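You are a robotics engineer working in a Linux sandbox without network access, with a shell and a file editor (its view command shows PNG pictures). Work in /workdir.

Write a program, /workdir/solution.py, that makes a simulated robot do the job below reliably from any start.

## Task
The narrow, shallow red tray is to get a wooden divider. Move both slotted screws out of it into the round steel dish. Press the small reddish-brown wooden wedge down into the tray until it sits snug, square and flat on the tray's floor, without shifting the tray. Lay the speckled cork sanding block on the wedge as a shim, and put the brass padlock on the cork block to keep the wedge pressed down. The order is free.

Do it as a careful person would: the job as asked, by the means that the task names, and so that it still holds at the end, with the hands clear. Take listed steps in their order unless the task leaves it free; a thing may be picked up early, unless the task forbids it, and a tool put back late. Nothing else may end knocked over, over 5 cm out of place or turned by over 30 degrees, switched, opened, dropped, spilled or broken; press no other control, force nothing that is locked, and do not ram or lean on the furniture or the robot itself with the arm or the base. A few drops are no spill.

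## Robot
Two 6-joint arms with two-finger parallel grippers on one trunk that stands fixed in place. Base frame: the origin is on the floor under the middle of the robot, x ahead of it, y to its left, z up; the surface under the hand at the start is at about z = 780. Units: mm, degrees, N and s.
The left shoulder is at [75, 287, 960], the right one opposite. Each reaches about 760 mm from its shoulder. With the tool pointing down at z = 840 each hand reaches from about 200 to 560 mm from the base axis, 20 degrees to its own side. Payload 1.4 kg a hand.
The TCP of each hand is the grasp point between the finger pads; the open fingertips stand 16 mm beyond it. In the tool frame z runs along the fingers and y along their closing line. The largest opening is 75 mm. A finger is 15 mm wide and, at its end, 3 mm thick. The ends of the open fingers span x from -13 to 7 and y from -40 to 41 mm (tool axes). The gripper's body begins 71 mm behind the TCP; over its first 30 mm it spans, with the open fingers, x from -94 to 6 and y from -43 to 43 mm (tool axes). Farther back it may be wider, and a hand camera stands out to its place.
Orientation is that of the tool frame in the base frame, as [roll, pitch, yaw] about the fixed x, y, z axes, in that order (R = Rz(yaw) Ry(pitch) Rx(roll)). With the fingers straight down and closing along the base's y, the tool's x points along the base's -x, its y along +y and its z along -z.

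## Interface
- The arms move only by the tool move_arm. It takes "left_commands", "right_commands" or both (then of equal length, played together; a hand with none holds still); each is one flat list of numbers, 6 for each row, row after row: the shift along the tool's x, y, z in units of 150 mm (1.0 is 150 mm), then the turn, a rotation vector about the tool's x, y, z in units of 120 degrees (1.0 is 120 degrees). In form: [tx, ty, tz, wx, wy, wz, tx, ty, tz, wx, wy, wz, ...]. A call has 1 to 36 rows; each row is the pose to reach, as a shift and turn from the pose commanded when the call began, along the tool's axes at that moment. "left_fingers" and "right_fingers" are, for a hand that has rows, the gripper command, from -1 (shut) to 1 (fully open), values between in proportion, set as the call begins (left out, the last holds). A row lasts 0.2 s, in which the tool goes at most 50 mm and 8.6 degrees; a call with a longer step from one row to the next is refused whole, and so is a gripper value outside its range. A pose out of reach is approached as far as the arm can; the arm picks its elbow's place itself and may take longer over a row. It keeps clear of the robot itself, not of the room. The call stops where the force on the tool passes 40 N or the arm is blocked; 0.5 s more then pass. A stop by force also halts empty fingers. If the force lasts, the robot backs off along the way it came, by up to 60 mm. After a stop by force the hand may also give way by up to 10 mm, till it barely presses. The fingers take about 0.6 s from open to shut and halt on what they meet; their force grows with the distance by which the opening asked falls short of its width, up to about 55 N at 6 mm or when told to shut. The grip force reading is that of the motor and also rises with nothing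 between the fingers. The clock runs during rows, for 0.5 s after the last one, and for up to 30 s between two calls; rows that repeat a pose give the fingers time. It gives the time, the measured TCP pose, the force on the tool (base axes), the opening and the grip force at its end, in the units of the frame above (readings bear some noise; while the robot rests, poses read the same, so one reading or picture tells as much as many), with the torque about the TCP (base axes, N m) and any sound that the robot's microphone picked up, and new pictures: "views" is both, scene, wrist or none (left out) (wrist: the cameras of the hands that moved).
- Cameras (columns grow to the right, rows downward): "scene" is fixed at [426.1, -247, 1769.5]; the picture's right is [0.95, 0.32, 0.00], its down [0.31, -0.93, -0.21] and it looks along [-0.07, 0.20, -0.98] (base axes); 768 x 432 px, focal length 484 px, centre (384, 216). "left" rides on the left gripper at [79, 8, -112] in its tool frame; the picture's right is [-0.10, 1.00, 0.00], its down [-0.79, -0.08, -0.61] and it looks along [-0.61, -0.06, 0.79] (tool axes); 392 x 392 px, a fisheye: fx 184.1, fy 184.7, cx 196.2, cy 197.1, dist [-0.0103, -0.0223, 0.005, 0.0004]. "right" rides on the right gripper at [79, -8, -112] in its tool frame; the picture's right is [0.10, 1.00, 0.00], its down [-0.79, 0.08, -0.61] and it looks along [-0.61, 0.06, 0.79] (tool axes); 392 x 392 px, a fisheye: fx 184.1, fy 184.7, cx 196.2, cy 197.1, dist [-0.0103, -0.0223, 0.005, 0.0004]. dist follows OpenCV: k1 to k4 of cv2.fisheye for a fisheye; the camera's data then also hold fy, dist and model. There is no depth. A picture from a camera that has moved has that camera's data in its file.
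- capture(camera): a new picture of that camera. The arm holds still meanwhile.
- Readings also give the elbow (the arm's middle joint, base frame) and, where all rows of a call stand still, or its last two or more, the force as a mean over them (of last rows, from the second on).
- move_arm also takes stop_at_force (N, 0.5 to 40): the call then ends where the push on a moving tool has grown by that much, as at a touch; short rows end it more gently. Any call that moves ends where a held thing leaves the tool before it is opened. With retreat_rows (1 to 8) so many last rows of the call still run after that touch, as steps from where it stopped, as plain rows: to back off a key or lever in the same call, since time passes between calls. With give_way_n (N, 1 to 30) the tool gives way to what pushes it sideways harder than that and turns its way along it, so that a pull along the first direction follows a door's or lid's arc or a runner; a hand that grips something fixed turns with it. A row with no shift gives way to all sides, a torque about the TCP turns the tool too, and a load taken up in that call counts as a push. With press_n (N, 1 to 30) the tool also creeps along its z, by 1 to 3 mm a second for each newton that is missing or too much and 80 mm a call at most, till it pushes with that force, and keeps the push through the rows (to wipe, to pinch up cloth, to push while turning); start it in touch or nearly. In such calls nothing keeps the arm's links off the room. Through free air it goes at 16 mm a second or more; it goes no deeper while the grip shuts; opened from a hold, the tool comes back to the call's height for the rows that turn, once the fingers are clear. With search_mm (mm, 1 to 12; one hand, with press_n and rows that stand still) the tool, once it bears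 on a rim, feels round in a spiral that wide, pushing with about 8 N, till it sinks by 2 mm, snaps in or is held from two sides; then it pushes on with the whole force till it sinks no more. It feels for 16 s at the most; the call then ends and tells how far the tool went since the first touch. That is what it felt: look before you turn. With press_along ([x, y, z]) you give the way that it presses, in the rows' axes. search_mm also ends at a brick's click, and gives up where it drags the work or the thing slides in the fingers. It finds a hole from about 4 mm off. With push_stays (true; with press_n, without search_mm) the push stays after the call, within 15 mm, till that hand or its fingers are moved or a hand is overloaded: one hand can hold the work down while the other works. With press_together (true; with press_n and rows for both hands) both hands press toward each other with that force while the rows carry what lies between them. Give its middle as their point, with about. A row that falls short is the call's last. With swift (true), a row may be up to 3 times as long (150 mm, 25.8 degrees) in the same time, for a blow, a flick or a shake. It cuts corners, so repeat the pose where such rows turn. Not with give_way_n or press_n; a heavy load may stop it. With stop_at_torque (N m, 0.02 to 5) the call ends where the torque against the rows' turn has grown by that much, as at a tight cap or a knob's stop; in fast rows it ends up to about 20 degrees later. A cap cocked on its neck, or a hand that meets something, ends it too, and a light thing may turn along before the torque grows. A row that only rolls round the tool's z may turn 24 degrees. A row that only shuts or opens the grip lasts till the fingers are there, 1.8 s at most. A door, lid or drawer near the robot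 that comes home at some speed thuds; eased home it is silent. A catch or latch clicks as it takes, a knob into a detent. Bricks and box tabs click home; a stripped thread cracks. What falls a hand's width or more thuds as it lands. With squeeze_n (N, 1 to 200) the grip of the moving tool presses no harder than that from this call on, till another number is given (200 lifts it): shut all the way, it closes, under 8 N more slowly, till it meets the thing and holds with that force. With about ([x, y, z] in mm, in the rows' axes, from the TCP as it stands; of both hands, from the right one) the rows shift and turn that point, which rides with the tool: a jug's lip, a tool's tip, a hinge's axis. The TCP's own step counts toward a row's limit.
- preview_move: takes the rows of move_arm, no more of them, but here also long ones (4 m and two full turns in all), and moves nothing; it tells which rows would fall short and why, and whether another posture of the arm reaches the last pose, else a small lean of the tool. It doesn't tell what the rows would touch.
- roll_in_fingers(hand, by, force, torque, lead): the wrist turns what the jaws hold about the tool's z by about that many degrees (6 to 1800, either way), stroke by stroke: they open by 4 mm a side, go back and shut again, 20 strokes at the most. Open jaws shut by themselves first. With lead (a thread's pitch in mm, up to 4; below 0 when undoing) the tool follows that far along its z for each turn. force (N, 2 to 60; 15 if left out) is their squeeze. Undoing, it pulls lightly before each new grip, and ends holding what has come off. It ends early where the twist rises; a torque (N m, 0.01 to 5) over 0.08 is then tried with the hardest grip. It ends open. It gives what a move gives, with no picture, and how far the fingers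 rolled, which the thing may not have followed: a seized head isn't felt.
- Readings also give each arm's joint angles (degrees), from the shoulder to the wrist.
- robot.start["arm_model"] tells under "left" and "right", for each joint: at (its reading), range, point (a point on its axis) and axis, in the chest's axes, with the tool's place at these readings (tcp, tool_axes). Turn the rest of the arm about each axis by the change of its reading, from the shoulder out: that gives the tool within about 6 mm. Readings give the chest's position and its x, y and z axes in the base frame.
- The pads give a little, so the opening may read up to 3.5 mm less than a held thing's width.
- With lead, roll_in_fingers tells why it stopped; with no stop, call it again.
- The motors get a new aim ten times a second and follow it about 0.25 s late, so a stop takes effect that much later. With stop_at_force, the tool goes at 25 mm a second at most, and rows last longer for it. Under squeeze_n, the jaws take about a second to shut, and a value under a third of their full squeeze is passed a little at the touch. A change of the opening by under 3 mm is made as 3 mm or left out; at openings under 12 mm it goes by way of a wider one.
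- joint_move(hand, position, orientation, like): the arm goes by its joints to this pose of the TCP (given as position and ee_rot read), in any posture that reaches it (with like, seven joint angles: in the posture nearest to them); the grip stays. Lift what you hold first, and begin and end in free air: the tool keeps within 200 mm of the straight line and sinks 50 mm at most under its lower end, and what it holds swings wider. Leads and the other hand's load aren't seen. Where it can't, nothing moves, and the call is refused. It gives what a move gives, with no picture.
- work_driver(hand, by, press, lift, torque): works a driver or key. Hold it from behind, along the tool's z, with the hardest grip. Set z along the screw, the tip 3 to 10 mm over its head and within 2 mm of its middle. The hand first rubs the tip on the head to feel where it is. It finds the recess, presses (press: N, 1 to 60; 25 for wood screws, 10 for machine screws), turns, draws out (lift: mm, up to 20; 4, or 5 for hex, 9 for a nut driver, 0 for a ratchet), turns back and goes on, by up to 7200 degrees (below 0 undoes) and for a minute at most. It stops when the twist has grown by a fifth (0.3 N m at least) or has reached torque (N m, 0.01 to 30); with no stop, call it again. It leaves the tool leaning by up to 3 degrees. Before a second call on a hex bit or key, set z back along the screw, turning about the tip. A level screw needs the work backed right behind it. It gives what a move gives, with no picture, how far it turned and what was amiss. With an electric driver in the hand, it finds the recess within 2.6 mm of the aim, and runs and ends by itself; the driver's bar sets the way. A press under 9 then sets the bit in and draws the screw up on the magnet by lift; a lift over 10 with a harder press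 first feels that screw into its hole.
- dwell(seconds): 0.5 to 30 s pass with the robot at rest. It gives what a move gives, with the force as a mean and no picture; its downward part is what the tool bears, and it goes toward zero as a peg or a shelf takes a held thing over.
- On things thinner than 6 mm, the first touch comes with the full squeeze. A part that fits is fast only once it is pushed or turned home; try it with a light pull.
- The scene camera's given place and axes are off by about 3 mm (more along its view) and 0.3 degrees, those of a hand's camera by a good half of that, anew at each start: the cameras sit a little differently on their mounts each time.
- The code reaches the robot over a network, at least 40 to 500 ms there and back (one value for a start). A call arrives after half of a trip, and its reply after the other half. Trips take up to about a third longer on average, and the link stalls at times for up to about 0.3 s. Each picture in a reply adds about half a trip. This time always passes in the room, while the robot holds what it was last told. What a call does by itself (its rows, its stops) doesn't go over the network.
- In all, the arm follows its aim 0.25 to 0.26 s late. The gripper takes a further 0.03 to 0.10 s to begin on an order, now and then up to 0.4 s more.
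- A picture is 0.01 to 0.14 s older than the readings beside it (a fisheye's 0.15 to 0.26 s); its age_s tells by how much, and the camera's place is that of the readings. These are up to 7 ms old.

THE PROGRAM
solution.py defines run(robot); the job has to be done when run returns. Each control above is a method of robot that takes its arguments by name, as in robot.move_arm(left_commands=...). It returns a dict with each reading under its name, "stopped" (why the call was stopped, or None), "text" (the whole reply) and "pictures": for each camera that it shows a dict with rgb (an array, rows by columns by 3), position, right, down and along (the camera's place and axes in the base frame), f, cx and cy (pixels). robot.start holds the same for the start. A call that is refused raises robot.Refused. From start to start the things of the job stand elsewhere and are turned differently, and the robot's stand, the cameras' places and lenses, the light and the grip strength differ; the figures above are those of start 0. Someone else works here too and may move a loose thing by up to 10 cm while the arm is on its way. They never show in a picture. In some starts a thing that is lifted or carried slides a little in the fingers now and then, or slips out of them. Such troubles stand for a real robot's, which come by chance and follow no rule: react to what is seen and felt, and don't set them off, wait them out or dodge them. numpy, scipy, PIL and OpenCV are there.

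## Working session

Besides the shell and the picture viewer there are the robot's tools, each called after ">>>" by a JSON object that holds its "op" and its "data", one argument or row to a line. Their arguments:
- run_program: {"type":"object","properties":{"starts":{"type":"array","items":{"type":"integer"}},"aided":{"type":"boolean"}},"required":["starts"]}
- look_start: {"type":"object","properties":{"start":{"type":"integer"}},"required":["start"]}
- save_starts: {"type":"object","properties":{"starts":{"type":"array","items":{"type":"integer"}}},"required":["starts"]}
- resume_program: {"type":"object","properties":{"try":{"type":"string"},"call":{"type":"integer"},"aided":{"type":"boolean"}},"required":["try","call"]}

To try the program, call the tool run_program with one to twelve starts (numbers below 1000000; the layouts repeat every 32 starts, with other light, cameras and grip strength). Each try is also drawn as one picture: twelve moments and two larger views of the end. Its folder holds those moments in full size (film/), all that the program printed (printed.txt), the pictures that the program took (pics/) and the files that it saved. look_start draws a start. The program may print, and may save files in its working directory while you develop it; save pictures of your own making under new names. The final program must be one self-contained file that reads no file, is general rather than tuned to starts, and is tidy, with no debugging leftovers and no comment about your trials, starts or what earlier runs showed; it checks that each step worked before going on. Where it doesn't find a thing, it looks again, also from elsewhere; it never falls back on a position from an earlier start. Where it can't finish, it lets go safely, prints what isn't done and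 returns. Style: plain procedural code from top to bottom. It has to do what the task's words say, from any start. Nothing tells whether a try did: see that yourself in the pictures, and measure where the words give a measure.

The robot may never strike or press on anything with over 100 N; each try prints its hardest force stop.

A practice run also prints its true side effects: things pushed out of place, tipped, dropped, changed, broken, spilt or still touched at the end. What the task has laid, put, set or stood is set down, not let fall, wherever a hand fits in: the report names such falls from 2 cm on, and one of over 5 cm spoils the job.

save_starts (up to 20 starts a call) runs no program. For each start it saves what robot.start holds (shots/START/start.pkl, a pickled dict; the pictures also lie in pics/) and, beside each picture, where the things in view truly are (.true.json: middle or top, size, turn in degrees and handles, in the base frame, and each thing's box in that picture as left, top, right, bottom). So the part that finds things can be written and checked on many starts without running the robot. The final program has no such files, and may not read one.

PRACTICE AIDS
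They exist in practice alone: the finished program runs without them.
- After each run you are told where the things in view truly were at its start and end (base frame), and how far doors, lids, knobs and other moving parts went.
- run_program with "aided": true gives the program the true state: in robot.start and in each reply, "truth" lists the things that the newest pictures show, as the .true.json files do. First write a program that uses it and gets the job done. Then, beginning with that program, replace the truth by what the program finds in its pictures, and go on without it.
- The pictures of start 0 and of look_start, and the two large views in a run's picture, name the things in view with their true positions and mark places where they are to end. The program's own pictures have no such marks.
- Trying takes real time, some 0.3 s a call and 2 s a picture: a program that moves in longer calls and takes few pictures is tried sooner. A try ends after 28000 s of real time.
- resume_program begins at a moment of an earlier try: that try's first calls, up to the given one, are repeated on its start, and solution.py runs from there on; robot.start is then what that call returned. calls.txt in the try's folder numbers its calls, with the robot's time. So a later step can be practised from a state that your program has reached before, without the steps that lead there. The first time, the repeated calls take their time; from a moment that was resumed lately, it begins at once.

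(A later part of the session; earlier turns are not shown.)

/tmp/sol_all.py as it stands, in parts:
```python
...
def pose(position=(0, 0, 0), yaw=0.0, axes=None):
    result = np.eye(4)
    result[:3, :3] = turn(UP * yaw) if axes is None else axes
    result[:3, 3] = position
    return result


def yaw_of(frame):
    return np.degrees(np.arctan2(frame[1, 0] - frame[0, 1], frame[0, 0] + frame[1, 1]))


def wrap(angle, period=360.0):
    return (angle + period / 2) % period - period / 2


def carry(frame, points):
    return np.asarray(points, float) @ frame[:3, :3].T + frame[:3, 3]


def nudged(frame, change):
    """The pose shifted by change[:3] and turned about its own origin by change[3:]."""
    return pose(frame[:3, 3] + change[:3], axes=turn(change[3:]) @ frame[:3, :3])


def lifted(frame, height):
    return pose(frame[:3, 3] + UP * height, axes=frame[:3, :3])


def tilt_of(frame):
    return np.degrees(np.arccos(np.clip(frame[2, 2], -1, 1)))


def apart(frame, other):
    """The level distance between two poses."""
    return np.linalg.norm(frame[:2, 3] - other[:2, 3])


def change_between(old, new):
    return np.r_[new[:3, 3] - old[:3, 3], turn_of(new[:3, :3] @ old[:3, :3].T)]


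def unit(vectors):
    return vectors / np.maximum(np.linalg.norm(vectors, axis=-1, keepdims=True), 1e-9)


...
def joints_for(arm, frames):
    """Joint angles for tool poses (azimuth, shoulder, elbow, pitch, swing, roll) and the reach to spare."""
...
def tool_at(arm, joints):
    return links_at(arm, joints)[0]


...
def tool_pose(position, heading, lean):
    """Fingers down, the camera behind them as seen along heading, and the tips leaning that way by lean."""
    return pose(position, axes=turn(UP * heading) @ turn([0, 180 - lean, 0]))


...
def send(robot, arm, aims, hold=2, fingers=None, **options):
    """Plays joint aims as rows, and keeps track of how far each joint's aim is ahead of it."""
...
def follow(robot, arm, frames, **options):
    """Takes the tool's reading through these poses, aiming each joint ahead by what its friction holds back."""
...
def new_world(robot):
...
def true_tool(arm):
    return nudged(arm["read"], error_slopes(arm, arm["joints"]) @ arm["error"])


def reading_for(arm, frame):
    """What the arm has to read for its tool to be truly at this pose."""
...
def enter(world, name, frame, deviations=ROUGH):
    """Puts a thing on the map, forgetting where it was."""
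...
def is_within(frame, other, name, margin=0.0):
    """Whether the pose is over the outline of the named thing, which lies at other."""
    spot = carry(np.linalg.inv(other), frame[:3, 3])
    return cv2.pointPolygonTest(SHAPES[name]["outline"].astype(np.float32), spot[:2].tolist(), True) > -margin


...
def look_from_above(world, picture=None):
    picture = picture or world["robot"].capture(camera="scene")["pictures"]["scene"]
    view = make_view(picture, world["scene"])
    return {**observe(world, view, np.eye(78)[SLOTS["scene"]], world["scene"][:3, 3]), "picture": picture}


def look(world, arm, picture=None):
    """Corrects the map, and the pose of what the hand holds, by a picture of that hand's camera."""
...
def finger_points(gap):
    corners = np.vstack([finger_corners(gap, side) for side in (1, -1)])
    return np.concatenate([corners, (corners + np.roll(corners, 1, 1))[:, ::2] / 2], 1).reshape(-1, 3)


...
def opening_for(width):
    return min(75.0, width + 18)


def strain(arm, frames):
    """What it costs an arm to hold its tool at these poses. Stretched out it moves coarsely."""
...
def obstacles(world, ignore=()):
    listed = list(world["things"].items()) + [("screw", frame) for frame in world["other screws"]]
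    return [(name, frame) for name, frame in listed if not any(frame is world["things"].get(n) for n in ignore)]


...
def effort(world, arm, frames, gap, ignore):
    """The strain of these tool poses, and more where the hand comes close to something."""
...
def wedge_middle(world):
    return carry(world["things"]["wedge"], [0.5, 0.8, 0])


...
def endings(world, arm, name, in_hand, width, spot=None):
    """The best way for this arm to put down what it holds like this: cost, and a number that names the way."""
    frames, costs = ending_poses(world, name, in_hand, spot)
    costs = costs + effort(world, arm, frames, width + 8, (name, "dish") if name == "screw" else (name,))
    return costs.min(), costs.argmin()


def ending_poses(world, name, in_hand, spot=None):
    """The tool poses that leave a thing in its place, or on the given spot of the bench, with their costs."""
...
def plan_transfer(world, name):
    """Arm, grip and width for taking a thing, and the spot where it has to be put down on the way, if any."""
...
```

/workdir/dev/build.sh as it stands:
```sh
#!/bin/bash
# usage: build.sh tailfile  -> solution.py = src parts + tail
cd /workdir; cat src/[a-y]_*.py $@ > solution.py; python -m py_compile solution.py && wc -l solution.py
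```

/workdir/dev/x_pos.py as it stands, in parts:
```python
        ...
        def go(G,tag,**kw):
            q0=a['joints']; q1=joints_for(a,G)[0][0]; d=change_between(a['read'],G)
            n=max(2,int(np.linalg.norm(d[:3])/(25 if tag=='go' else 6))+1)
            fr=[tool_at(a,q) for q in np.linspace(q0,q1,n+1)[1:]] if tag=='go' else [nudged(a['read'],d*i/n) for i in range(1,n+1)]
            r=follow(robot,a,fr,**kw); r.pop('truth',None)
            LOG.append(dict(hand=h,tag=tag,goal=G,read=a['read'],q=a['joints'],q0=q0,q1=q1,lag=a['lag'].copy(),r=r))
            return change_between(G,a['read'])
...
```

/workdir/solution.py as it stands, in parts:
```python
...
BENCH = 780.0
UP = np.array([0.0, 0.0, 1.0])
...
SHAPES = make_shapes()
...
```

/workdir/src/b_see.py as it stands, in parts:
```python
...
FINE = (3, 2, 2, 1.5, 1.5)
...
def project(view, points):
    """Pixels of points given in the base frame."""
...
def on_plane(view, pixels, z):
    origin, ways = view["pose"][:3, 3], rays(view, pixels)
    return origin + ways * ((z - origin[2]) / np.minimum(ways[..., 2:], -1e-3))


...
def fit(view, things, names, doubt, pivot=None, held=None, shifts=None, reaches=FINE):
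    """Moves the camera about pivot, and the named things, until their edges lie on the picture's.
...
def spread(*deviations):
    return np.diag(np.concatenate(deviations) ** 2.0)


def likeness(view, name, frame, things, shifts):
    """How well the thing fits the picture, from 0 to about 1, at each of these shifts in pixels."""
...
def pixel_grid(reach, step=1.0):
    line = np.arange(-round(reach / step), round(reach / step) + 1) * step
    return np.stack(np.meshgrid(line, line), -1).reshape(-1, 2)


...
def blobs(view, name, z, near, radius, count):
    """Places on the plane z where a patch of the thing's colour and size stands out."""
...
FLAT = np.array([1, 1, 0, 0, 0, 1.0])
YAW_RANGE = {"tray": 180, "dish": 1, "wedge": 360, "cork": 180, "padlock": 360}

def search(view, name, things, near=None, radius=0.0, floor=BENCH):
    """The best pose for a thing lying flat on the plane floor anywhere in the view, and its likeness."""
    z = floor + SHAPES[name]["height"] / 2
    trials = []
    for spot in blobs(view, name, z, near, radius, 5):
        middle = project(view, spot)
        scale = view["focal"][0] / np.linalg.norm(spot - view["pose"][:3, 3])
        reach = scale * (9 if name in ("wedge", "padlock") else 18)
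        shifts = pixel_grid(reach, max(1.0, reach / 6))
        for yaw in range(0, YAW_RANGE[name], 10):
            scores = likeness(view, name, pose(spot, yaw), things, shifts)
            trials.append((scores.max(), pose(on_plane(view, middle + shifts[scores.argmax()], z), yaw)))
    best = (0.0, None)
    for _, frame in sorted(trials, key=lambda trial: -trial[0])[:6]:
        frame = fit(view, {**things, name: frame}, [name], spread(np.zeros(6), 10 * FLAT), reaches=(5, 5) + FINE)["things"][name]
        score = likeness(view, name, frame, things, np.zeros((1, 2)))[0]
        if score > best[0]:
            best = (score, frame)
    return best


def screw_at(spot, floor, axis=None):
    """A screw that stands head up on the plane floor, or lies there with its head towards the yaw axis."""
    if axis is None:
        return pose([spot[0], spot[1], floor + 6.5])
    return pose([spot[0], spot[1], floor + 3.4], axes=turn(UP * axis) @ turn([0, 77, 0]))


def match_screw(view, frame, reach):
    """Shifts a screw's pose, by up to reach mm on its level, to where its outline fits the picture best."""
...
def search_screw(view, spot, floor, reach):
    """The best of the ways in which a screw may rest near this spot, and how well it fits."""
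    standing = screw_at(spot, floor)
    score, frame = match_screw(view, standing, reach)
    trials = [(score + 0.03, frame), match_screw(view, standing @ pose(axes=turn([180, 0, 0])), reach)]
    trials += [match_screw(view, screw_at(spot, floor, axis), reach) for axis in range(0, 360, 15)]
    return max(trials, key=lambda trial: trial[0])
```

```bash
cd /workdir; cat > src/g_move.py <<'E'


# ---------------------------------------------------------------- moving and looking

def run_path(world, arm, frames, **options):
    """Takes the tool through these poses and looks. The view tells under "stopped" what cut the move short."""
    reply = follow(world["robot"], arm, [reading_for(arm, frame) for frame in frames], views="wrist", **options)
    return {**look(world, arm, reply["pictures"].get(arm["hand"])), "stopped": reply["stopped"]}


def line(start, end, step):
    change = change_between(start, end)
    count = int(max(np.linalg.norm(change[:3]) / step, np.linalg.norm(change[3:]) / 4)) + 2
    return [nudged(start, change * share) for share in np.linspace(0, 1, count + 1)[1:]]


def glide(world, arm, goal, **options):
    return run_path(world, arm, line(true_tool(arm), goal, 7), **options)


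def lift_needed(world, arm, frame, clear):
    """By how much this tool pose is too low for the hand and its load to pass clear over everything."""
    points = np.vstack([HAND_BODY, finger_points(arm["gap"])])
    if arm["held"]:
        corners = SHAPES[arm["held"]]["corners"]
        corners = np.vstack([corners, SHAPES[arm["held"]].get("shackle", corners)])
        between = (corners[:, None] * 3 + corners[None]).reshape(-1, 3) / 4
        points = np.vstack([points, carry(arm["in_hand"], between)])
    points = carry(frame, points)
    need = BENCH + clear - points[:, 2].min()
    for name, other in obstacles(world):
        local = carry(np.linalg.inv(other), points)
        top = carry(other, SHAPES[name]["corners"])[:, 2].max()
        for normals, offsets in SHAPES[name]["solids"]:
            over = (local @ normals[:-2].T - offsets[:-2]).max(1) < 30
            need = max(need, np.max(top + clear - points[over, 2], initial=need))
    return max(need, 0.0)


def travel(world, arm, goal, **options):
    """Goes straight across to the goal. An empty hand passes high over the things, a load is carried low."""
    start = true_tool(arm)
    first, last = joints_for(arm, [start, goal])[0]
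    count = int(max(apart(start, goal) / 20, abs(last - first).max() / 5)) + 2
    frames = [pose(start[:3, 3] + share * (goal[:3, 3] - start[:3, 3]),
                   axes=tool_at(arm, first + share * (last - first))[:3, :3]) for share in np.linspace(0, 1, count)]
    lifts = np.array([lift_needed(world, arm, frame, 15 if arm["held"] else 35) for frame in frames])
    lifts = (lifts - 8 * np.maximum(abs(np.arange(count) - np.arange(count)[:, None]) - 1, 0)).max(1)
    frames = [lifted(frame, lift) for frame, lift in zip(frames, lifts)]
    return run_path(world, arm, line(start, frames[0], 12) + frames[1:] + line(frames[-1], goal, 12), **options)


def set_fingers(world, arm, gap, **options):
    return send(world["robot"], arm, [], hold=2, fingers=gap, **options)


def park(world, hands=("left", "right")):
    """Takes these arms out of the way and out of the scene camera's view."""
    for hand in hands:
        arm = world["arms"][hand]
        aside = tool_pose([260, 440 if hand == "left" else -440, 990], 0, 10)
        if apart(true_tool(arm), aside) > 40:
            if true_tool(arm)[2, 3] < BENCH + 110:
                glide(world, arm, lifted(true_tool(arm), BENCH + 120 - true_tool(arm)[2, 3]))
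            travel(world, arm, aside)


def take_turn(world, arm):
    park(world, [hand for hand in world["arms"] if hand != arm["hand"]])


def viewpoint(world, point, height, arms=None):
    """An arm, and a tool pose this high from which its camera has a steep view of the point."""
    best = (np.inf, None, None)
    for arm in arms or world["arms"].values():
        way = point[:2] - arm["base"][:2]
        heading = np.degrees(np.arctan2(way[1], way[0]))
        for back in range(0, 200, 25):
            frames = [tool_pose([*(point[:2] - back * unit(way)), height], heading, lean) for lean in (0, 10, 20, 30)]
            costs = strain(arm, frames) + (back / 50) ** 2 + 2 * (apart(true_tool(arm), frames[0]) > 200)
            if costs.min() < best[0]:
                best = (costs.min(), arm, frames[costs.argmin()])
    return best[1:]


def inspect(world, point, height=BENCH + 90):
    """Looks at a point from close by, with the open hand that gets there best."""
    arm, frame = viewpoint(world, point, height)
    if arm is None:
        return look_from_above(world)
    take_turn(world, arm)
    return travel(world, arm, frame, fingers=75)
E
cat > src/h_find.py <<'E'


# ---------------------------------------------------------------- finding things

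def floors_for(world, name):
    """The heights on which a thing may rest, each with the thing that it then rests on."""
    things = world["things"]
    below = {"screw": "tray", "wedge": "tray", "cork": "wedge", "padlock": "cork"}.get(name)
    if below not in things:
        return [(BENCH, None)]
    return [(BENCH, None), (TRAY_FLOOR if below == "tray" else things[below][2, 3] + SHAPES[below]["height"] / 2, below)]


def spot_thing(world, view, name, near=None, radius=0.0):
    """Searches a view for a thing, and puts it on the map if it is there."""
    others = {other: frame for other, frame in world["things"].items() if other in THINGS and other != name}
    best = (0.5, None)
    for floor, below in floors_for(world, name):
        area = (near, radius) if below is None else (others[below][:3, 3], 50)
        for score, frame in search(view, name, others, *area, floor):
            on = {other for other in others if is_within(frame, others[other], other, 8)}
            wrong = any(name == other and apart(frame, place) < 20 for other, place in world["mistakes"])
            if score > best[0] and not wrong and (below in on if below else not on):
                best = (score, frame)
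    trace(world, "spot", name=name, score=best[0], frame=best[1], view=view)
    if best[1] is not None:
        enter(world, name, best[1])
    return best[1] is not None


def survey(world):
    """Looks over the whole bench with the arms out of the way, for whatever isn't where the map has it."""
    park(world)
    view = world["overview"] = look_from_above(world)
    for name in THINGS:
        if name not in view["seen"] and name not in world["done"] and spot_thing(world, view, name):
            view = world["overview"] = look_from_above(world, view["picture"])


def sight(world, arm, view, name):
    """Whether the hand's view shows the thing, where the map has it or moved from there."""
    if name == "screw":
        return sight_screw(world, view)
    if name not in view["seen"] and spot_thing(world, view, name, world["things"][name][:3, 3], 150):
        view = look(world, arm, view["picture"])
    return name in view["seen"]


def find(world, name, near=None):
    """Finds a thing that isn't on the map: where it was last, then in the overview, then all over the bench."""
    world["things"].pop(name, None)
    if near is not None and spot_thing(world, inspect(world, near, BENCH + 130), name, near, 200):
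        return
    survey(world)
    for x in (380, 560):
        for y in (0, -180, 180, -360, 360):
            if name not in world["things"]:
                spot_thing(world, inspect(world, np.array([x, y, BENCH]), BENCH + 150), name, np.array([x, y]), 200)
    if name not in world["things"]:
        raise RuntimeError(f"the {name} can't be found")


def screws_in(world, view, near, radius):
    """The screws that a view shows in the tray or on the bench around a point, the best match first."""
    things, found = world["things"], []
    for floor, below in floors_for(world, "screw"):
        for spot in blobs(view, "screw", floor + 7, near, radius, 12):
            on = {name for name in set(THINGS) & set(things) if is_within(pose(spot), things[name], name, 2)}
            if on == ({below} if below else set()):
                found.append(search_screw(view, spot, floor, 7))
    chosen = []
    for score, frame in sorted(found, key=lambda trial: -trial[0]):
        if score > 0.7 and all(apart(frame, other) > 12 for other in chosen):
            chosen.append(frame)
    trace(world, "screws", found=found, view=view)
    return chosen


def sight_screw(world, view):
    frame = world["things"]["screw"]
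    score, frame = match_screw(view, frame, 8)
    trace(world, "screw", score=score, frame=frame)
    if score > 0.62:
        world["things"]["screw"] = frame
    return score > 0.62
E
cat > src/i_hand.py <<'E'


# ---------------------------------------------------------------- taking and putting

def is_close(miss, frame, along, across, high, angle=3.0):
    """Whether a miss is within these limits, taken along and across the level heading of the pose's y axis."""
    side = unit(frame[:2, 1])
    return (abs(miss[:2] @ [-side[1], side[0]]) < along and abs(miss[:2] @ side) < across
            and abs(miss[2]) < high and abs(miss[5]) < angle)


def holds(arm, width):
    return (2.0 if arm["held"] == "screw" else width - 6) < arm["gap"] < width + 6


def take(world, arm, name, grip, width):
    """Grips a thing and lifts it. Gives up, with the hand open and above it, if the thing isn't as expected."""
    things, planned = world["things"], world["things"][name]
    above = SHAPES[name]["height"] - TIP_HEIGHT[name] + 8
    take_turn(world, arm)
    view = travel(world, arm, lifted(planned @ grip, 60), fingers=75)
    for height, limits in ((60, (12, 12, 12, 8)), (above, (3, 2.5, 3)), (0, (3, 2.2, 2))):
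        for attempt in range(6):
            if view["stopped"] or not sight(world, arm, view, name):
                glide(world, arm, lifted(true_tool(arm), 60 - height + 10))
                return "lost"
            goal = lifted(things[name] @ grip, height)
            if apart(things[name], planned) > (25 if height == 60 else 6):
                glide(world, arm, lifted(true_tool(arm), 60 - height + 10))
                return "moved"
            miss = change_between(goal, true_tool(arm))
            trace(world, "miss", what=f"take {name} {height:.0f}", miss=miss, goal=goal, arm=arm)
            if is_close(miss, goal, *np.multiply(limits, 1 + 0.15 * attempt)):
                break
            view = glide(world, arm, goal, fingers=opening_for(width))
        planned = things[name]

    set_fingers(world, arm, 0, squeeze_n=SQUEEZE[name])
    arm.update(held=name, in_hand=np.linalg.inv(true_tool(arm)) @ things.pop(name))
    arm["in_hand"][1, 3] = np.linalg.inv(grip)[1, 3]
    trace(world, "grip", arm=arm)
    if holds(arm, width):
        view = glide(world, arm, lifted(true_tool(arm), 22))
        if holds(arm, width):
            return "held"
    things[name] = planned
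    arm["held"] = None
    set_fingers(world, arm, opening_for(width))
    glide(world, arm, lifted(true_tool(arm), 50))
    return "lost"


def put(world, arm, width, spot):
    """Carries what the hand holds to its place, or to the spot, sets it down and lets go."""
    name = arm["held"]
    cost, way = endings(world, arm, name, arm["in_hand"], width, spot)

    def goal_at(height):
        return lifted(ending_poses(world, name, arm["in_hand"], spot)[0][way], height)

    snug = name == "wedge" and spot is None
    stages = ((25, (8, 8, 8, 6)), (12, (2, 1.2, 2.5, 1.5) if snug else (3, 3, 3, 4)))
    view = travel(world, arm, goal_at(25))
    for height, limits in stages:
        for attempt in range(8):
            if not holds(arm, width):
                return "dropped"
            goal = goal_at(height)
            miss = change_between(goal, true_tool(arm))
            trace(world, "miss", what=f"put {name} {height:.0f}", miss=miss, goal=goal, arm=arm)
            if is_close(miss, goal, *np.multiply(limits, 1 + 0.1 * attempt)):
                break
            view = glide(world, arm, goal)
    for overdrive in ((0,) if name == "screw" else (1.5, 3, 5)):
        view = glide(world, arm, goal_at(-overdrive))
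        miss = change_between(goal_at(0), true_tool(arm))
        trace(world, "miss", what=f"put {name} down {overdrive}", miss=miss, goal=goal_at(0), arm=arm)
        if miss[2] < 1.0 or view["stopped"]:
            break
    if not holds(arm, width):
        return "dropped"
    frame = true_tool(arm) @ arm["in_hand"]
    rest = goal_at(0) @ arm["in_hand"]
    set_fingers(world, arm, width + 8)
    arm["held"] = None
    if name != "screw":
        enter(world, name, pose([*frame[:2, 3], rest[2, 3]], yaw_of(frame)), [2, 2, 1, 1.5, 1.5, 3])
    glide(world, arm, lifted(true_tool(arm), 25))
    view = glide(world, arm, lifted(true_tool(arm), 25), fingers=75)
    trace(world, "placed", name=name, view=view, arm=arm)
    return "placed"
E
cat > src/j_job.py <<'E'


# ---------------------------------------------------------------- the job

def transfer(world, name):
    for _ in range(8):
        if name not in world["things"]:
            find(world, name)
        plan = plan_transfer(world, name)
        if plan is None:
            raise RuntimeError(f"the {name} is out of reach")
        arm, grip, width, spot = plan
        outcome = take(world, arm, name, grip, width)
        if outcome == "held":
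            outcome = put(world, arm, width, spot)
        trace(world, "outcome", name=name, outcome=outcome)
        if outcome == "placed" and spot is None:
            return True
        if outcome == "dropped":
            arm["held"] = None
        if name == "screw":
            return False
        if outcome in ("lost", "dropped"):
            find(world, name, true_tool(arm)[:3, 3])
    raise RuntimeError(f"the {name} didn't get to its place")


def clear_tray(world):
    for _ in range(8):
        if world["screws in dish"] == 2:
            return
        world["things"].pop("screw", None)
        view = inspect(world, world["things"]["tray"][:3, 3])
        screws = screws_in(world, view, world["things"]["tray"][:3, 3], 120)
        if not screws:
            raise RuntimeError("a screw can't be found")
        world["things"]["screw"], world["other screws"] = screws[0], screws[1:]
        world["screws in dish"] += transfer(world, "screw")
        world["other screws"] = []


def press_wedge(world):
    def poses():
        top = wedge_middle(world) + UP * 9
        return SCREW_DROPS + pose(top) - np.eye(4)

    costs = {hand: effort(world, arm, poses(), 0, ("wedge",)) + 1.0 * (apart(true_tool(arm), poses()[0]) > 150)
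             for hand, arm in world["arms"].items()}
    hand = min(costs, key=lambda hand: costs[hand].min())
    arm, way = world["arms"][hand], costs[hand].argmin()
    take_turn(world, arm)
    travel(world, arm, lifted(poses()[way], 35), fingers=75)
    glide(world, arm, lifted(poses()[way], 12), fingers=0)
    glide(world, arm, lifted(poses()[way], 3))
    glide(world, arm, lifted(poses()[way], -1))
    trace(world, "press", arm=arm, reply=None)
    down = -true_tool(arm)[2, :3]
    reply = send(world["robot"], arm, [], hold=15, press_n=20, press_along=[float(v) for v in down])
    look(world, arm)
    trace(world, "press", arm=arm, reply=reply)
    glide(world, arm, lifted(true_tool(arm), 25))
    glide(world, arm, lifted(true_tool(arm), 25), fingers=75)


def run(robot):
    world = new_world(robot)
    world.update({"other screws": [], "screws in dish": 0, "mistakes": [], "done": set()})
    try:
        survey(world)
        for name in ("tray", "dish"):
            if name not in world["things"]:
                find(world, name)
        clear_tray(world)
        transfer(world, "wedge")
        press_wedge(world)
        transfer(world, "cork")
        transfer(world, "padlock")
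    except RuntimeError as trouble:
        print("Not finished:", trouble)
    park(world)
E
python - <<'E'
p='/workdir/src/b_see.py'; s=open(p).read()
old=s[s.index('def search(view'):s.index('def screw_at')]
new='''def search(view, name, things, near=None, radius=0.0, floor=BENCH):
    """Likely poses for a thing that lies flat on the plane floor, each with its likeness."""
    z = floor + SHAPES[name]["height"] / 2
    found = []
    for spot in blobs(view, name, z, near, radius, 6):
        middle = project(view, spot)
        scale = view["focal"][0] / np.linalg.norm(spot - view["pose"][:3, 3])
        reach = scale * (9 if name in ("wedge", "padlock") else 18)
        shifts = pixel_grid(reach, max(1.0, reach / 6))
        trials = []
        for yaw in range(0, YAW_RANGE[name], 10):
            scores = likeness(view, name, pose(spot, yaw), things, shifts)
            trials.append((scores.max(), pose(on_plane(view, middle + shifts[scores.argmax()], z), yaw)))
        for score, frame in sorted(trials, key=lambda trial: -trial[0])[:5]:
            if score > 0.25:
                frame = fit(view, {**things, name: frame}, [name], spread(np.zeros(6), 10 * FLAT),
                            reaches=(5, 5) + FINE)["things"][name]
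                found.append((likeness(view, name, frame, things, np.zeros((1, 2)))[0], frame))
    return found


'''
s=s.replace(old,new); open(p,'w').write(s)
E
cat > dev/x_trace.py <<'E'


import pickle, traceback
np.set_printoptions(precision=1, suppress=True, linewidth=200)
_N = {'red screw tray': 'tray', 'steel dish': 'dish', 'wood offcut': 'wedge', 'sanding block': 'cork', 'padlock': 'padlock'}
_L = {"n": 0, "truth": None, "log": None, "t": 0, "looks": [], "pic": 0}
def _p(*a):
    print(f"{_L['n']:3d} {_L['t']:5.1f}", *a, file=_L["log"], flush=True)
def _true():
    o = {}
    for t in _L["truth"] or []:
        if t['name'] in _N:
            n = _N[t['name']]; T = pose(t['centre'], t['yaw'])
            o[n] = (T @ pose([0, -13.5, 0.5]) if n == 'padlock' else T, t['tilt'])
    return o
def _f(T): return f"{T[:3,3]} yaw {yaw_of(T):.1f} tilt {tilt_of(T):.1f}"
def trace(world, kind, **d):
    if kind == "fit":
        r = d["result"]; chi = r["change"] @ np.linalg.solve(d["prior"] + 1e-6 * np.eye(len(d["prior"])), r["change"])
        _p("    fit", f"chi {chi:.0f}", r["change"][:6], " ".join(f"{n[:3]}{m[0]:.2f}/{m[1]}" for n, m in r["met"].items()))
    elif kind == "look":
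        a = d["arm"]; v = d["view"]; tt = _true()
        errs = " ".join(f"{n[:3]}{np.r_[(v['seen'][n]-tt[n][0])[:3,3], wrap(yaw_of(v['seen'][n])-yaw_of(tt[n][0]), YAW_RANGE[n])]}" for n in v["seen"] if n in tt)
        _p("   look", _L["pic"], a["hand"][0], true_tool(a)[:3, 3], "gap", a["gap"], "F", a["force"], errs)
        _L["looks"].append(dict(n=_L["n"], pic=_L["pic"], hand=a["hand"], pose=v["pose"], seen=dict(v["seen"]), things=dict(world["things"]), tool=true_tool(a), gap=a["gap"], mount=a["mount"], held=a["held"], in_hand=a.get("in_hand"), lens={k: v[k] for k in ("dist", "focal", "centre")}, jpg=cv2.imencode(".png", v["rgb"].astype(np.uint8))[1], truth=_L["truth"]))
    elif kind == "miss": _p("  miss", d["what"], d["miss"], f"elbow {d['arm']['joints'][2]:.0f}")
    elif kind == "plan":
        c, a, g, w, s = d["plan"]; T = world["things"][d["name"]]
        _p("PLAN", d["name"], f"{c:.1f}", _f(T), a and a["hand"], a and f"lean {180-tilt_of(T@g):.0f}", w, None if s is None else _f(s))
    elif kind == "spot": _p(" spot", d["name"], f"{d['score']:.2f}", d["frame"] is not None and _f(d["frame"]))
    elif kind == "screws": _p(" screws", [f"{s:.2f} {_f(T)}" for s, T in d["found"] if s > .45], [t['centre'] for t in _L["truth"] or [] if t['name'] == 'slotted screw'])
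    elif kind == "screw": _p("   screw", f"{d['score']:.2f}", d["frame"][:3, 3])
    elif kind == "grip": _p(" GRIP gap", d["arm"]["gap"])
    elif kind == "press": _p(" PRESS", true_tool(d["arm"])[:3, 3], d["arm"]["joints"], d["arm"]["force"], d["reply"] and d["reply"]["text"][:300].replace("\n", "; "), {n: _f(T[0]) for n, T in _true().items() if n in ("tray", "wedge")})
    elif kind == "placed": _p(" PLACED", d["name"], d["name"] in world["things"] and _f(world["things"][d["name"]]), list(d["view"]["seen"]))
    else: _p(kind.upper(), {k: (np.round(v, 2) if isinstance(v, (float, np.ndarray)) else v) for k, v in d.items() if k not in ("view", "arm")})
class _Robot:
    def __init__(s, r): s.r = r; s.start = r.start; s.Refused = r.Refused
    def __getattr__(s, name):
        def call(**k):
            rep = getattr(s.r, name)(**k); _L["n"] += 1; _L["t"] = rep.get("t", _L["t"])
            if rep.get("pictures"): _L["pic"] += 1; _L["truth"] = rep.get("truth")
            rep.pop("truth", None)
            if rep.get("stopped"): _p("STOPPED", rep["stopped"])
            for key in rep:
                if "sound" in key and rep[key]: _p("SOUND", key, rep[key])
            return rep
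        return call
_run = run
def run(robot):
    _L["log"] = open("log.txt", "w")
    try: _run(_Robot(robot))
    except Exception: traceback.print_exc(file=_L["log"]); print(traceback.format_exc()[-600:])
    _L["log"].close(); pickle.dump(_L["looks"], open("looks.pkl", "wb")); print("calls", _L["n"], "t", _L["t"])
E
dev/build.sh dev/x_trace.py
```

```text
1390 solution.py
```

>>> {"op": "run_program", "data": {
  "starts": [0],
  "aided": true
}}

```text
start 0: the program ran to its end; ended at 239 s after 97 calls; force stops 0; side effects: screw tray was pushed out of place; picture: runs/008_start0/film.png
truly, at the start (base frame, mm): steel dish middle [474.0, 86.0, 790.0], turned 159.0 degrees; wood offcut middle [329.0, -1.0, 789.0], turned 147.0 degrees; screw tray top [526.0, -88.0, 784.0], turned 5.0 degrees; sanding block middle [486.0, -318.0, 795.0], turned -129.0 degrees; padlock middle [320.0, -90.0, 787.0], turned -148.0 degrees; stay nut middle [454.0, 93.0, 788.0], turned 159.0 degrees; stay nut middle [477.0, 65.0, 788.0], turned -176.0 degrees; stay nut middle [490.0, 99.0, 788.0], turned -151.0 degrees; red screw tray middle [526.0, -88.0, 786.0], turned 5.0 degrees; middle bench drawer middle [440.0, 60.0, 650.0], slid to 0.0 (shut 0.0, open 328.0); hardwood block middle [640.0, -385.0, 805.0], turned -177.0 degrees; right bench drawer middle [440.0, -434.0, 650.0], slid to 0.0 (shut 0.0, open 328.0)
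truly, at the end (base frame, mm): steel dish middle [474.0, 86.0, 790.0], turned 159.0 degrees; wood offcut middle [569.0, -39.0, 793.0], turned 97.0 degrees; screw tray top [559.0, -44.0, 784.0], turned 6.0 degrees; sanding block middle [527.0, -130.0, 795.0], turned -179.0 degrees; padlock middle [554.0, -47.0, 809.0], turned 119.0 degrees; right bench drawer middle [440.0, -434.0, 650.0], slid to 0.0 (shut 0.0, open 328.0); left bench drawer middle [441.0, 553.0, 650.0], slid to 0.0 (shut 0.0, open 328.0); punch middle [660.0, -485.0, 791.0], turned -3.0 degrees; hardwood block middle [640.0, -385.0, 805.0], turned -177.0 degrees; stay nut middle [454.0, 93.0, 788.0], turned 159.0 degrees
truly, parts that move: middle bench drawer slides from 0 (shut) to 328 (open) mm: 0 at the start, 0 to 0 on the way, 0 at the end; right bench drawer slides from 0 (shut) to 328 (open) mm: 0 at the start, 0 to 0 on the way, 0 at the end; left bench drawer slides from 0 (shut) to 328 (open) mm: 0 at the start, 0 to 0 on the way, 0 at the end; near latch rod of the blue locker door slides from 0 (shut) to 16 (open) mm: 0 at the start, 0 to 0 on the way, 0 at the end; latch spindle of the blue locker door turns from 0 (shut) to 60 (open) degrees: 0 at the start, 0 to 0 on the way, 0 at the end
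calls 97 t 238.5
```

```bash
cd /workdir; grep -v "    fit" runs/008_start0/log.txt | cut -c1-210 | sed 's/  */ /g' | head -150
```

```text
 1 5.7 look 1 l [259.8 440.1 988.2] gap 75.1 F [-1.9 -2.1 -1.4] 
 2 9.8 look 2 r [ 259.6 -440.4 989.7] gap 75.1 F [0.4 0.7 1.8] 
 3 9.8 spot tray 0.99 [522. -87.1 786. ] yaw 4.9 tilt 0.0
 3 9.8 spot dish 1.00 [470.7 86.2 790. ] yaw 0.0 tilt 0.0
 3 9.8 spot cork 0.65 [ 481.7 -319.5 795. ] yaw 50.3 tilt 0.0
 3 9.8 spot wedge 0.91 [326.8 -2.6 789. ] yaw 146.0 tilt 0.0
 3 9.8 spot padlock 0.50 False
 4 17.2 look 4 r [ 492. -108.3 864.1] gap 75.1 F [-4.2 -2.5 -0.3] tra[-3.9 0.8 0. -0.5] dis[-3.1 -0.7 -0. -0.1] wed[-3. 1.2 0. -0.9]
 4 17.2 screws ['0.99 [500.5 -89.3 790.5] yaw 0.0 tilt 0.0', '0.99 [546. -86. 790.5] yaw 0.0 tilt 0.0', '0.99 [500.6 -89.4 790.5] yaw 0.0 tilt 0.0', '0.99 [546.1 -85.8 790.5] yaw 0.0 tilt 0.0', '1.00 [545.
 4 17.2 PLAN screw 3.3 [546. -85.8 790.5] yaw 0.0 tilt 0.0 right lean 24 10 None
 5 20.1 look 5 r [543.5 -89.3 863.7] gap 75.1 F [-8.8 -3.5 -1. ] tra[-4.2 0.3 0. -0.4] dis[-3.6 -1.6 -0. 0.1]
 5 20.1 screw 0.96 [545.8 -86.4 790.5]
 5 20.1 miss take screw 60 [ 1.7 -0.6 -1.5 -0.1 0.2 0.4] elbow 48
 5 20.1 screw 0.96 [545.8 -86.4 790.5]
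 5 20.1 miss take screw 16 [ 1.7 -0.6 42. -0.1 0.2 0.4] elbow 48
 6 22.8 look 6 r [541.5 -89.7 823.1] gap 27.5 F [ 1.6 -0.1 2.1] tra[-4.4 0.2 0. -0.5] dis[-3.8 -2. -0. 0.1]
 6 22.8 screw 0.97 [545.8 -86.4 790.5]
 6 22.8 miss take screw 16 [-0.3 -1. 1.5 -0.2 0.7 0.1] elbow 54
 6 22.8 screw 0.97 [545.8 -86.5 790.5]
 6 22.8 miss take screw 0 [-0.2 -1. 18. -0.2 0.7 0.1] elbow 54
 7 24.7 look 7 r [540.2 -89.6 803.2] gap 27.5 F [2.2 0.4 1.7] tra[-4.4 0.1 0. -0.5] dis[-3.9 -2.2 -0. -0.1]
 7 24.7 screw 0.96 [546.6 -86.4 790.5]
 7 24.7 miss take screw 0 [-2.5 -0.9 -2. -0.2 0.4 -0.2] elbow 57
 8 27.2 GRIP gap 8.8
 9 29.2 look 8 r [539.5 -92. 821. ] gap 8.8 F [ 1.1 0.9 -2.7] tra[-2.8 -3. 0.1 -1.5] dis[-3.9 -2.5 -0. -0.2]
 10 33.3 look 9 r [465.2 107.6 836.2] gap 8.8 F [-3.9 -4.2 0.3] dis[-4.4 -1.9 -0. -0.1]
 10 33.3 miss put screw 25 [ 0.3 -1.8 -0.8 -0.5 0.1 -0.1] elbow 51
 10 33.3 miss put screw 12 [ 0.3 -1.8 12.2 -0.5 0.1 -0.1] elbow 51
 11 35.0 look 10 r [465. 108.5 825.6] gap 8.8 F [-0.9 -0.2 2. ] dis[-4.5 -1.8 -0. 0.2]
 11 35.0 miss put screw 12 [ 0.2 -1. 1.6 -0.4 0.3 0.2] elbow 52
 12 36.7 look 11 r [464.4 108.1 810.3] gap 8.8 F [1.4 1.4 1.8] dis[-4.5 -1.7 0. -0.2]
 12 36.7 miss put screw down 0 [-0.4 -1.4 -1.7 -0.3 0.3 -0. ] elbow 55
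 14 40.0 look 12 r [462.9 107.2 830.4] gap 18.0 F [-0.1 0. -2.9] dis[-4.5 -1.5 0. -0.2]
 15 42.1 look 13 r [463.3 107.1 853.6] gap 75.1 F [-1.6 -1.9 -3.1] dis[-4.6 -1.7 0. -0.1]
 15 42.1 PLACED screw False ['dish']
 15 42.1 OUTCOME {'name': 'screw', 'outcome': 'placed'}
 16 46.2 look 14 r [499.7 -98.1 874.3] gap 75.1 F [-2.5 -1. -2.1] tra[-3.8 -3. -0. -1. ] dis[-4.4 -2.5 -0. 0.1]
 16 46.2 screws ['0.99 [499.3 -90.1 790.5] yaw 0.0 tilt 0.0', '0.99 [499.5 -89.7 790.5] yaw 0.0 tilt 0.0', '0.99 [499.4 -89.7 790.5] yaw 0.0 tilt 0.0', '0.99 [499.3 -89.6 790.5] yaw 0.0 tilt 0.0', '0.99 [499.
 16 46.2 PLAN screw 1.9 [499.4 -89.8 790.5] yaw 0.0 tilt 0.0 right lean 10 10 None
 17 49.3 look 15 r [498.4 -91.5 864.3] gap 75.1 F [-5.8 -3.3 -0.6] tra[-3.9 -3.2 0. -0.8] dis[-4.4 -2.9 -0. -0.5] wed[-5. 0.4 0. -0.7]
 17 49.3 screw 0.96 [500. -90.3 790.5]
 17 49.3 miss take screw 60 [-0.2 0.2 -0.8 0.5 -0.2 0.2] elbow 40
 17 49.3 screw 0.96 [500. -90.3 790.5]
 17 49.3 miss take screw 16 [-0.2 0.2 42.7 0.5 -0.2 0.2] elbow 40
 18 52.7 look 16 r [497. -92.7 815.5] gap 29.9 F [-2.2 -1.2 0.3] tra[-3.9 -3.2 -0. -0.7] dis[-4.3 -2.9 -0. 0.5] wed[-5.4 0.7 0. -0.7]
 18 52.7 screw 0.97 [499.9 -90.3 790.5]
 18 52.7 miss take screw 16 [-1.6 -1. -6.2 -0.4 0.4 -0.1] elbow 46
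 19 54.2 look 17 r [496.5 -92.7 819.6] gap 26.9 F [-1.2 -0.4 -2.1] tra[-3.5 -2.9 0. -0.6] dis[-4.2 -3. -0. 0.3] wed[-5.3 0.7 -0. -0.7]
 19 54.2 screw 0.97 [500.9 -89.8 790.5]
 19 54.2 miss take screw 16 [-3. -1.6 -2. -0.4 0.5 0.2] elbow 46
 19 54.2 screw 0.97 [500.9 -89.8 790.5]
 19 54.2 miss take screw 0 [-3. -1.6 14.5 -0.4 0.5 0.2] elbow 46
 20 56.1 look 18 r [497.6 -91.4 803.9] gap 26.9 F [1.6 0.9 0.8] tra[-3.7 -2.8 0. -0.5] dis[-4.2 -3.2 -0. 0.2] wed[-5.6 0.7 0. -0.8]
 20 56.1 screw 0.97 [500.2 -89.9 790.5]
 20 56.1 miss take screw 0 [-1.2 -0.1 -1.2 0.2 0.3 0.1] elbow 48
 21 58.6 GRIP gap 8.5
 22 60.6 look 19 r [497.1 -91.7 825.7] gap 8.5 F [-1.7 -1.2 -2.4] tra[-3.6 -2.8 0. -0.5] dis[-4.1 -3.4 -0. -0.1] wed[-5.7 0.8 -0. -0.8]
 23 64.1 look 20 r [466.1 51.3 837.9] gap 8.5 F [-5.5 -5.5 0. ] tra[-3.3 -3.3 -0. -0.3] dis[-3.9 -2.5 0. 0.2]
 23 64.1 miss put screw 25 [-0.6 1.2 0.3 0.1 0.1 0.1] elbow 48
 23 64.1 miss put screw 12 [-0.6 1.2 13.3 0.1 0.1 0.1] elbow 48
 24 65.8 look 21 r [465.5 50.3 824.2] gap 8.5 F [1.2 2.1 1.6] tra[-3.2 -3.4 0. -0.3] dis[-4. -2.3 -0. 0.3]
 24 65.8 miss put screw 12 [-1.2 -0. -0.4 0. 0. 0.1] elbow 50
 25 67.5 look 22 r [467. 51.8 813.7] gap 8.5 F [0. 0.6 1.6] tra[-3.2 -3.5 0. -0.2] dis[-4. -2. 0. -0.4]
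 25 67.5 miss put screw down 0 [ 0.3 1.2 1. 0. -0. 0. ] elbow 50
 27 70.7 look 23 r [466.5 51.2 836.8] gap 18.4 F [-0. -0.4 -2.6] tra[-3.1 -3.4 0. -0.2] dis[-4. -1.7 0. -0.4]
 28 72.8 look 24 r [466.3 50.9 861. ] gap 75.1 F [-1.8 -1.5 -2.8] tra[-3.2 -3.3 -0. -0.1] dis[-4.1 -1.8 0. -0.2]
 28 72.8 PLACED screw False ['tray', 'dish']
 28 72.8 OUTCOME {'name': 'screw', 'outcome': 'placed'}
 28 72.8 PLAN wedge 3.0 [323.6 -0.1 789. ] yaw 146.2 tilt 0.0 right lean 18 45.5 None
 29 76.7 look 25 r [316.7 -2.1 867.4] gap 75.1 F [ 3.9 4. -0.5] tra[-3.1 -3.1 0. -0.2] dis[-4.4 -1.9 -0. 0.2] wed[-4.9 0.1 0. -0.8]
 29 76.7 miss take wedge 60 [-2.5 2.6 1.1 0.6 -0.2 -0.2] elbow 88
 29 76.7 miss take wedge 16 [-2.5 2.6 44.6 0.6 -0.2 -0.2] elbow 88
 30 79.4 look 26 r [319.3 -4.6 824.5] gap 62.9 F [-0.5 0.4 2.2] tra[-3. -3.1 0. -0.2] dis[-4.3 -1.9 -0. 0.2] wed[-5.1 0.2 -0. -0.9]
 30 79.4 miss take wedge 16 [ 0.2 -0. 1.7 0.1 -0.3 -0.1] elbow 92
 30 79.4 miss take wedge 0 [ 0.2 -0. 18.2 0.1 -0.3 -0.1] elbow 92
 31 81.3 look 27 r [319.6 -4.1 806.8] gap 62.9 F [ 0.1 -0. 2. ] tra[-2.9 -3.2 0. -0.3] dis[-4.4 -1.9 -0. 0. ] wed[-5.1 0.3 0. -0.7]
 31 81.3 miss take wedge 0 [ 0.5 0.5 0.5 -0.1 0. -0.1] elbow 93
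 32 83.3 GRIP gap 44.5
 33 85.2 look 28 r [317.9 -6.3 824.7] gap 44.5 F [ 0.1 0.1 -2.9] tra[-2.8 -3.2 0. -0.4] dis[-4.5 -1.9 0. -0.1] wed[-4.8 0.4 1. -0.9]
 34 89.4 look 29 r [515.8 -86.7 832.6] gap 44.5 F [-7.3 -4.1 -0.3] tra[-3. -2.4 0. -0.3] dis[-4.1 -2.1 -0. -0.3] cor[-7.1 0.7 -0. -0.6] wed[-4.3 -2. -0.3 -1.4]
 34 89.4 miss put wedge 25 [ 0.8 -1.5 -0.2 -0.2 0.9 -0.1] elbow 53
 34 89.4 miss put wedge 12 [ 0.8 -1.5 12.8 -0.2 0.9 -0.1] elbow 53
 35 91.1 look 30 r [516.1 -84.7 821.9] gap 44.5 F [ 6.6 3.1 -0.4] tra[-2.9 -2.2 0. -0.3] dis[-4. -2.6 -0. -0.4] cor[-7. 0.8 -0. -0.6] wed[-4.3 -1.7 -0.1 -1.5]
 35 91.1 miss put wedge 12 [ 0.8 0.2 2.1 1.5 0.8 -0.2] elbow 55
 36 93.0 look 31 r [514.5 -85.3 807.9] gap 44.5 F [-4.6 -2.9 2.2] tra[-3.1 -2.1 -0. -0.2] dis[-4. -2.7 -0. 0.2] cor[-7. 0.9 -0. -0.5] wed[-4.1 -1.5 -1.2 -0.4]
 36 93.0 miss put wedge down 1.5 [-1.2 -0.4 -0.7 -0.2 -3.8 0.8] elbow 58
 38 96.3 look 32 r [516.2 -85.2 829.5] gap 53.7 F [ 0.1 0.3 -3. ] tra[-1.6 -2. 0. -0.2] dis[-2.7 -3. 0. -0.3] cor[-5.9 0.7 0. -0.6] wed[-3.5 -1.4 0.3 -0.6]
 39 98.5 look 33 r [515.5 -85.4 852. ] gap 74.5 F [-0.9 -0.6 -2.8] tra[-1.7 -2. 0. -0.4] dis[-3. -3.2 -0. -0.5] cor[-6. 0.7 0. -0.6] wed[-3.4 -1.4 0.2 -0.9]
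 39 98.5 PLACED wedge [520.5 -86.4 793.2] yaw 96.2 tilt 1.4 ['tray', 'dish', 'cork', 'wedge']
 39 98.5 OUTCOME {'name': 'wedge', 'outcome': 'placed'}
 40 102.0 look 34 r [516.6 -86.2 855.5] gap 74.5 F [ 7.1 3.7 -0.2] tra[-2.1 -1.9 -0. -0.3] dis[-3. -3.4 -0. -0.2] wed[-3.3 -1.4 0. -0.8]
 41 104.7 look 35 r [515.3 -88. 829.9] gap 17.7 F [-2.5 -0.8 0.6] tra[-2.2 -1.7 -0. -0.4] dis[-3.1 -3.6 -0. 0.1] wed[-3.4 -1.4 -0. -0.8]
 42 106.4 look 36 r [517.4 -87. 824.9] gap 0.0 F [-1. -0.9 1.6] tra[-2.1 -1.6 0. -0.4] dis[-3. -3.7 -0. 0.2] wed[-3.3 -1.3 -0. -0.8]
 43 108.1 look 37 r [517. -87.1 820.7] gap 0.0 F [4.4 2.5 4.1] tra[-2.3 -1.6 0. -0.4] dis[-3.1 -3.9 -0. 0.2] wed[-3.2 -1.3 -0.1 -0.8]
 43 108.1 PRESS [517. -87.1 820.7] [26.1 50.5 54.4 54. -0.2 -2.9] [4.4 2.5 4.1] None {'wedge': '[524. -85. 793.] yaw 97.0 tilt 0.0', 'tray': '[524. -84. 786.] yaw 6.0 tilt 0.0'}
 45 111.8 look 38 r [538.3 -76.6 817.1] gap 0.0 F [-0.3 0.1 14.1] dis[-3.1 -3.9 -0. 0.3]
 45 111.8 PRESS [538.3 -76.6 817.1] [26.1 50.9 55.6 46.5 -0.3 -3. ] [-0.3 0.1 14.1] t: 111.8; left_position: [260.9, 442.1, 989.2]; left_ee_rot: [-179.9, 9.9, -179.7]; left_wrist_force: [0.6, -1.0, -1.0]; lef
 46 114.2 look 39 r [563.8 -64.9 820.1] gap 0.0 F [-0.5 -0.2 3. ] dis[-3.2 -3.9 0. 0.3]
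 47 116.3 look 40 r [566.1 -64.1 828.6] gap 74.8 F [-4.5 -2.4 -0.9] dis[-3.1 -3.9 0. 0.4]
 47 116.3 PLAN cork 1.3 [ 479.7 -317.6 795. ] yaw 50.4 tilt 0.0 right lean 18 62 None
 48 121.2 look 41 r [ 477.3 -318.3 852.2] gap 74.8 F [ 5.2 0.1 -1. ] cor[-5.9 -0.2 0. -0.5]
 48 121.2 miss take cork 60 [ -1.9 1. -14.5 -0.7 1.6 -0.5] elbow 77
 49 123.2 look 42 r [ 473.9 -320.3 857. ] gap 74.8 F [-1.4 0.9 -2.7] cor[-5.8 -0.2 -0. -0.6]
 49 123.2 miss take cork 60 [-5.2 -0.9 -9.8 -0.5 1.9 0.3] elbow 77
 49 123.2 miss take cork 28 [-5.2 -0.9 22.2 -0.5 1.9 0.3] elbow 77
 50 125.3 look 43 r [ 471.9 -320.9 828.3] gap 74.8 F [-0.1 0.7 2.4] cor[-5.9 -0.2 -0. -0.6] wed[-47.4 -45.3 0. -1.7]
 50 125.3 miss take cork 28 [-7.2 -1.5 -6.5 -0.4 1.4 0.1] elbow 82
 51 127.1 look 44 r [ 474.7 -320. 830.1] gap 74.8 F [ 2.2 -0.1 -1.5] cor[-5.9 -0.3 -0. -0.6] wed[-47.3 -45.3 0. -1.7]
 51 127.1 miss take cork 28 [-4.4 -0.6 -4.7 -0.2 0.8 -0. ] elbow 82
 52 128.6 look 45 r [ 474.1 -319.9 830.5] gap 74.8 F [-2.9 -0.1 -1.5] cor[-5.9 -0.3 -0. -0.6] wed[-47.4 -45.3 0. -1.7]
 52 128.6 miss take cork 28 [-5. -0.3 -4.3 -0.2 1.1 -0. ] elbow 81
 53 130.1 look 46 r [ 476.1 -319.8 831.9] gap 74.8 F [-3.9 0.7 -1. ] cor[-5.9 -0.4 -0. -0.6] wed[-47.4 -45.3 0. -1.7]
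 53 130.1 miss take cork 28 [-3.1 -0.2 -2.9 -0.2 0.8 0. ] elbow 81
 53 130.1 miss take cork 0 [-3.1 -0.2 25.1 -0.2 0.8 0. ] elbow 81
 54 132.2 look 47 r [ 474.4 -320. 801. ] gap 74.8 F [0.3 0.3 2.4] cor[-5.8 -0.4 -0. -0.8]
 54 132.2 miss take cork 0 [-4.8 -0.4 -5.7 -0.3 1.4 0.2] elbow 83
 55 133.9 look 48 r [ 474.8 -320.2 801.3] gap 74.8 F [ 2. 0.6 -1.6] cor[-5.8 -0.4 0. -0.8]
 55 133.9 miss take cork 0 [-4.5 -0.6 -5.4 -0.3 0.7 0.2] elbow 84
 56 135.6 look 49 r [ 471.9 -319.6 801.6] gap 74.8 F [ 0.3 0.3 -2.6] cor[-5.7 -0.4 0. -0.8]
 56 135.6 miss take cork 0 [-7.4 -0. -5.2 -0.1 1.4 0. ] elbow 84
 57 137.3 look 50 r [ 473.6 -319.7 801.9] gap 74.8 F [-2.3 0.1 -1.3] cor[-5.7 -0.4 -0. -0.8]
 57 137.3 miss take cork 0 [-5.6 -0.1 -4.9 -0.1 1. -0. ] elbow 84
 58 139.0 look 51 r [ 474.7 -320. 802.4] gap 74.8 F [ 2.6 -0.5 -1.7] cor[-5.7 -0.4 0. -0.9]
 58 139.0 miss take cork 0 [-4.6 -0.4 -4.3 -0.2 0.6 0.1] elbow 84
 59 140.5 look 52 r [ 472.5 -319.8 801.6] gap 74.8 F [-2.9 0.2 -0.1] cor[-5.7 -0.4 -0. -1. ]
 60 142.4 GRIP gap 61.5
 61 144.4 look 53 r [ 463.9 -319.8 816. ] gap 61.5 F [-0.5 0.2 -3.3] cor[-5.8 -0.4 0.6 -0.4]
 62 149.3 look 54 r [508.6 -89.1 841. ] gap 61.5 F [-7.4 -4.2 -0.5] dis[-3.6 -3.9 0. -0.3] cor[-3.5 -1.4 1. -0.9]
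 62 149.3 miss put cork 25 [-6. -2.5 -7.8 -0.9 2. 0.4] elbow 52
 62 149.3 miss put cork 12 [-6. -2.5 5.2 -0.9 2. 0.4] elbow 52
 63 151.1 look 55 r [510.8 -88.2 831.3] gap 61.5 F [ 5.3 2.8 -0.8] dis[-3.6 -3.8 0. -0.4] cor[-3.4 -1.6 1.5 -0.3]
 63 151.1 miss put cork 12 [-4. -1.7 -4.3 -0.1 1.5 0.1] elbow 54
 64 152.6 look 56 r [510.5 -89. 829.2] gap 61.5 F [ 3.4 1.7 -1.3] dis[-3.6 -3.8 0. -0.4] cor[-3.7 -1.3 1.6 -0.2]
 64 152.6 miss put cork 12 [-4.4 -2.5 -6.3 -0.1 1.4 0.1] elbow 54
 65 154.3 look 57 r [514.2 -86.8 831.4] gap 61.5 F [-0.3 -0.7 -1.4] dis[-3.6 -3.8 0. -0.4] cor[-4. -2.4 2. -0.7]
 65 154.3 miss put cork 12 [-0.7 -0.5 -4. -0.4 0.4 -0.3] elbow 54
 66 155.8 look 58 r [512.4 -86.5 828.2] gap 61.5 F [ 4.1 1.9 -1.5] dis[-3.6 -3.7 0. -0.4] cor[-3.9 -2.1 1.9 -0.2]
 66 155.8 miss put cork 12 [-2.6 -0.2 -7. -0. 1. 0.1] elbow 55
 67 157.5 look 59 r [515.3 -86.6 832.2] gap 61.5 F [ 1.8 1.1 -1.1] dis[-3.6 -3.8 -0. -0.5] cor[-4. -2.1 2. -0.4]
 67 157.5 miss put cork 12 [ 0.3 -0.3 -3. -0.2 0.3 -0.1] elbow 54
 68 159.2 look 60 r [517.7 -85.3 823.3] gap 61.5 F [1.3 0.7 4.1] dis[-3.6 -3.8 -0. 0.5] cor[-3.5 -1.8 1.2 -0.4]
 68 159.2 miss put cork down 1.5 [ 2.6 0.9 0.1 0.3 -0.2 -0.1] elbow 55
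 70 162.7 look 61 r [513.4 -87.4 841.7] gap 69.7 F [ 0.3 0.2 -3. ] dis[-3.5 -3.7 0. -0.3]
 71 164.8 look 62 r [510.1 -88.8 859.3] gap 74.5 F [ 0. -0.5 -3.1] dis[-3.5 -3.7 0. -0.3]
 71 164.8 PLACED cork [522.4 -84.9 817.1] yaw 5.6 tilt 0.0 ['dish']
 71 164.8 OUTCOME {'name': 'cork', 'outcome': 'placed'}
 72 167.3 look 63 r [508.2 -89.3 896.3] gap 74.5 F [-0.8 -0.3 -2.4] dis[-3.5 -3.8 -0. -0.4]
 73 173.7 look 64 r [ 260.1 -439.3 990.9] gap 74.5 F [ 0.3 0.2 -2.4] dis[-3.6 -3.4 -0. -0.4] cor[-6.5 9.6 11.9 9. ]
 74 173.7 spot tray 0.50 [579.9 -42.5 786. ] yaw 6.0 tilt 0.0
 74 173.7 spot cork 0.72 [524.8 -98. 817.1] yaw 176.3 tilt 0.0
```

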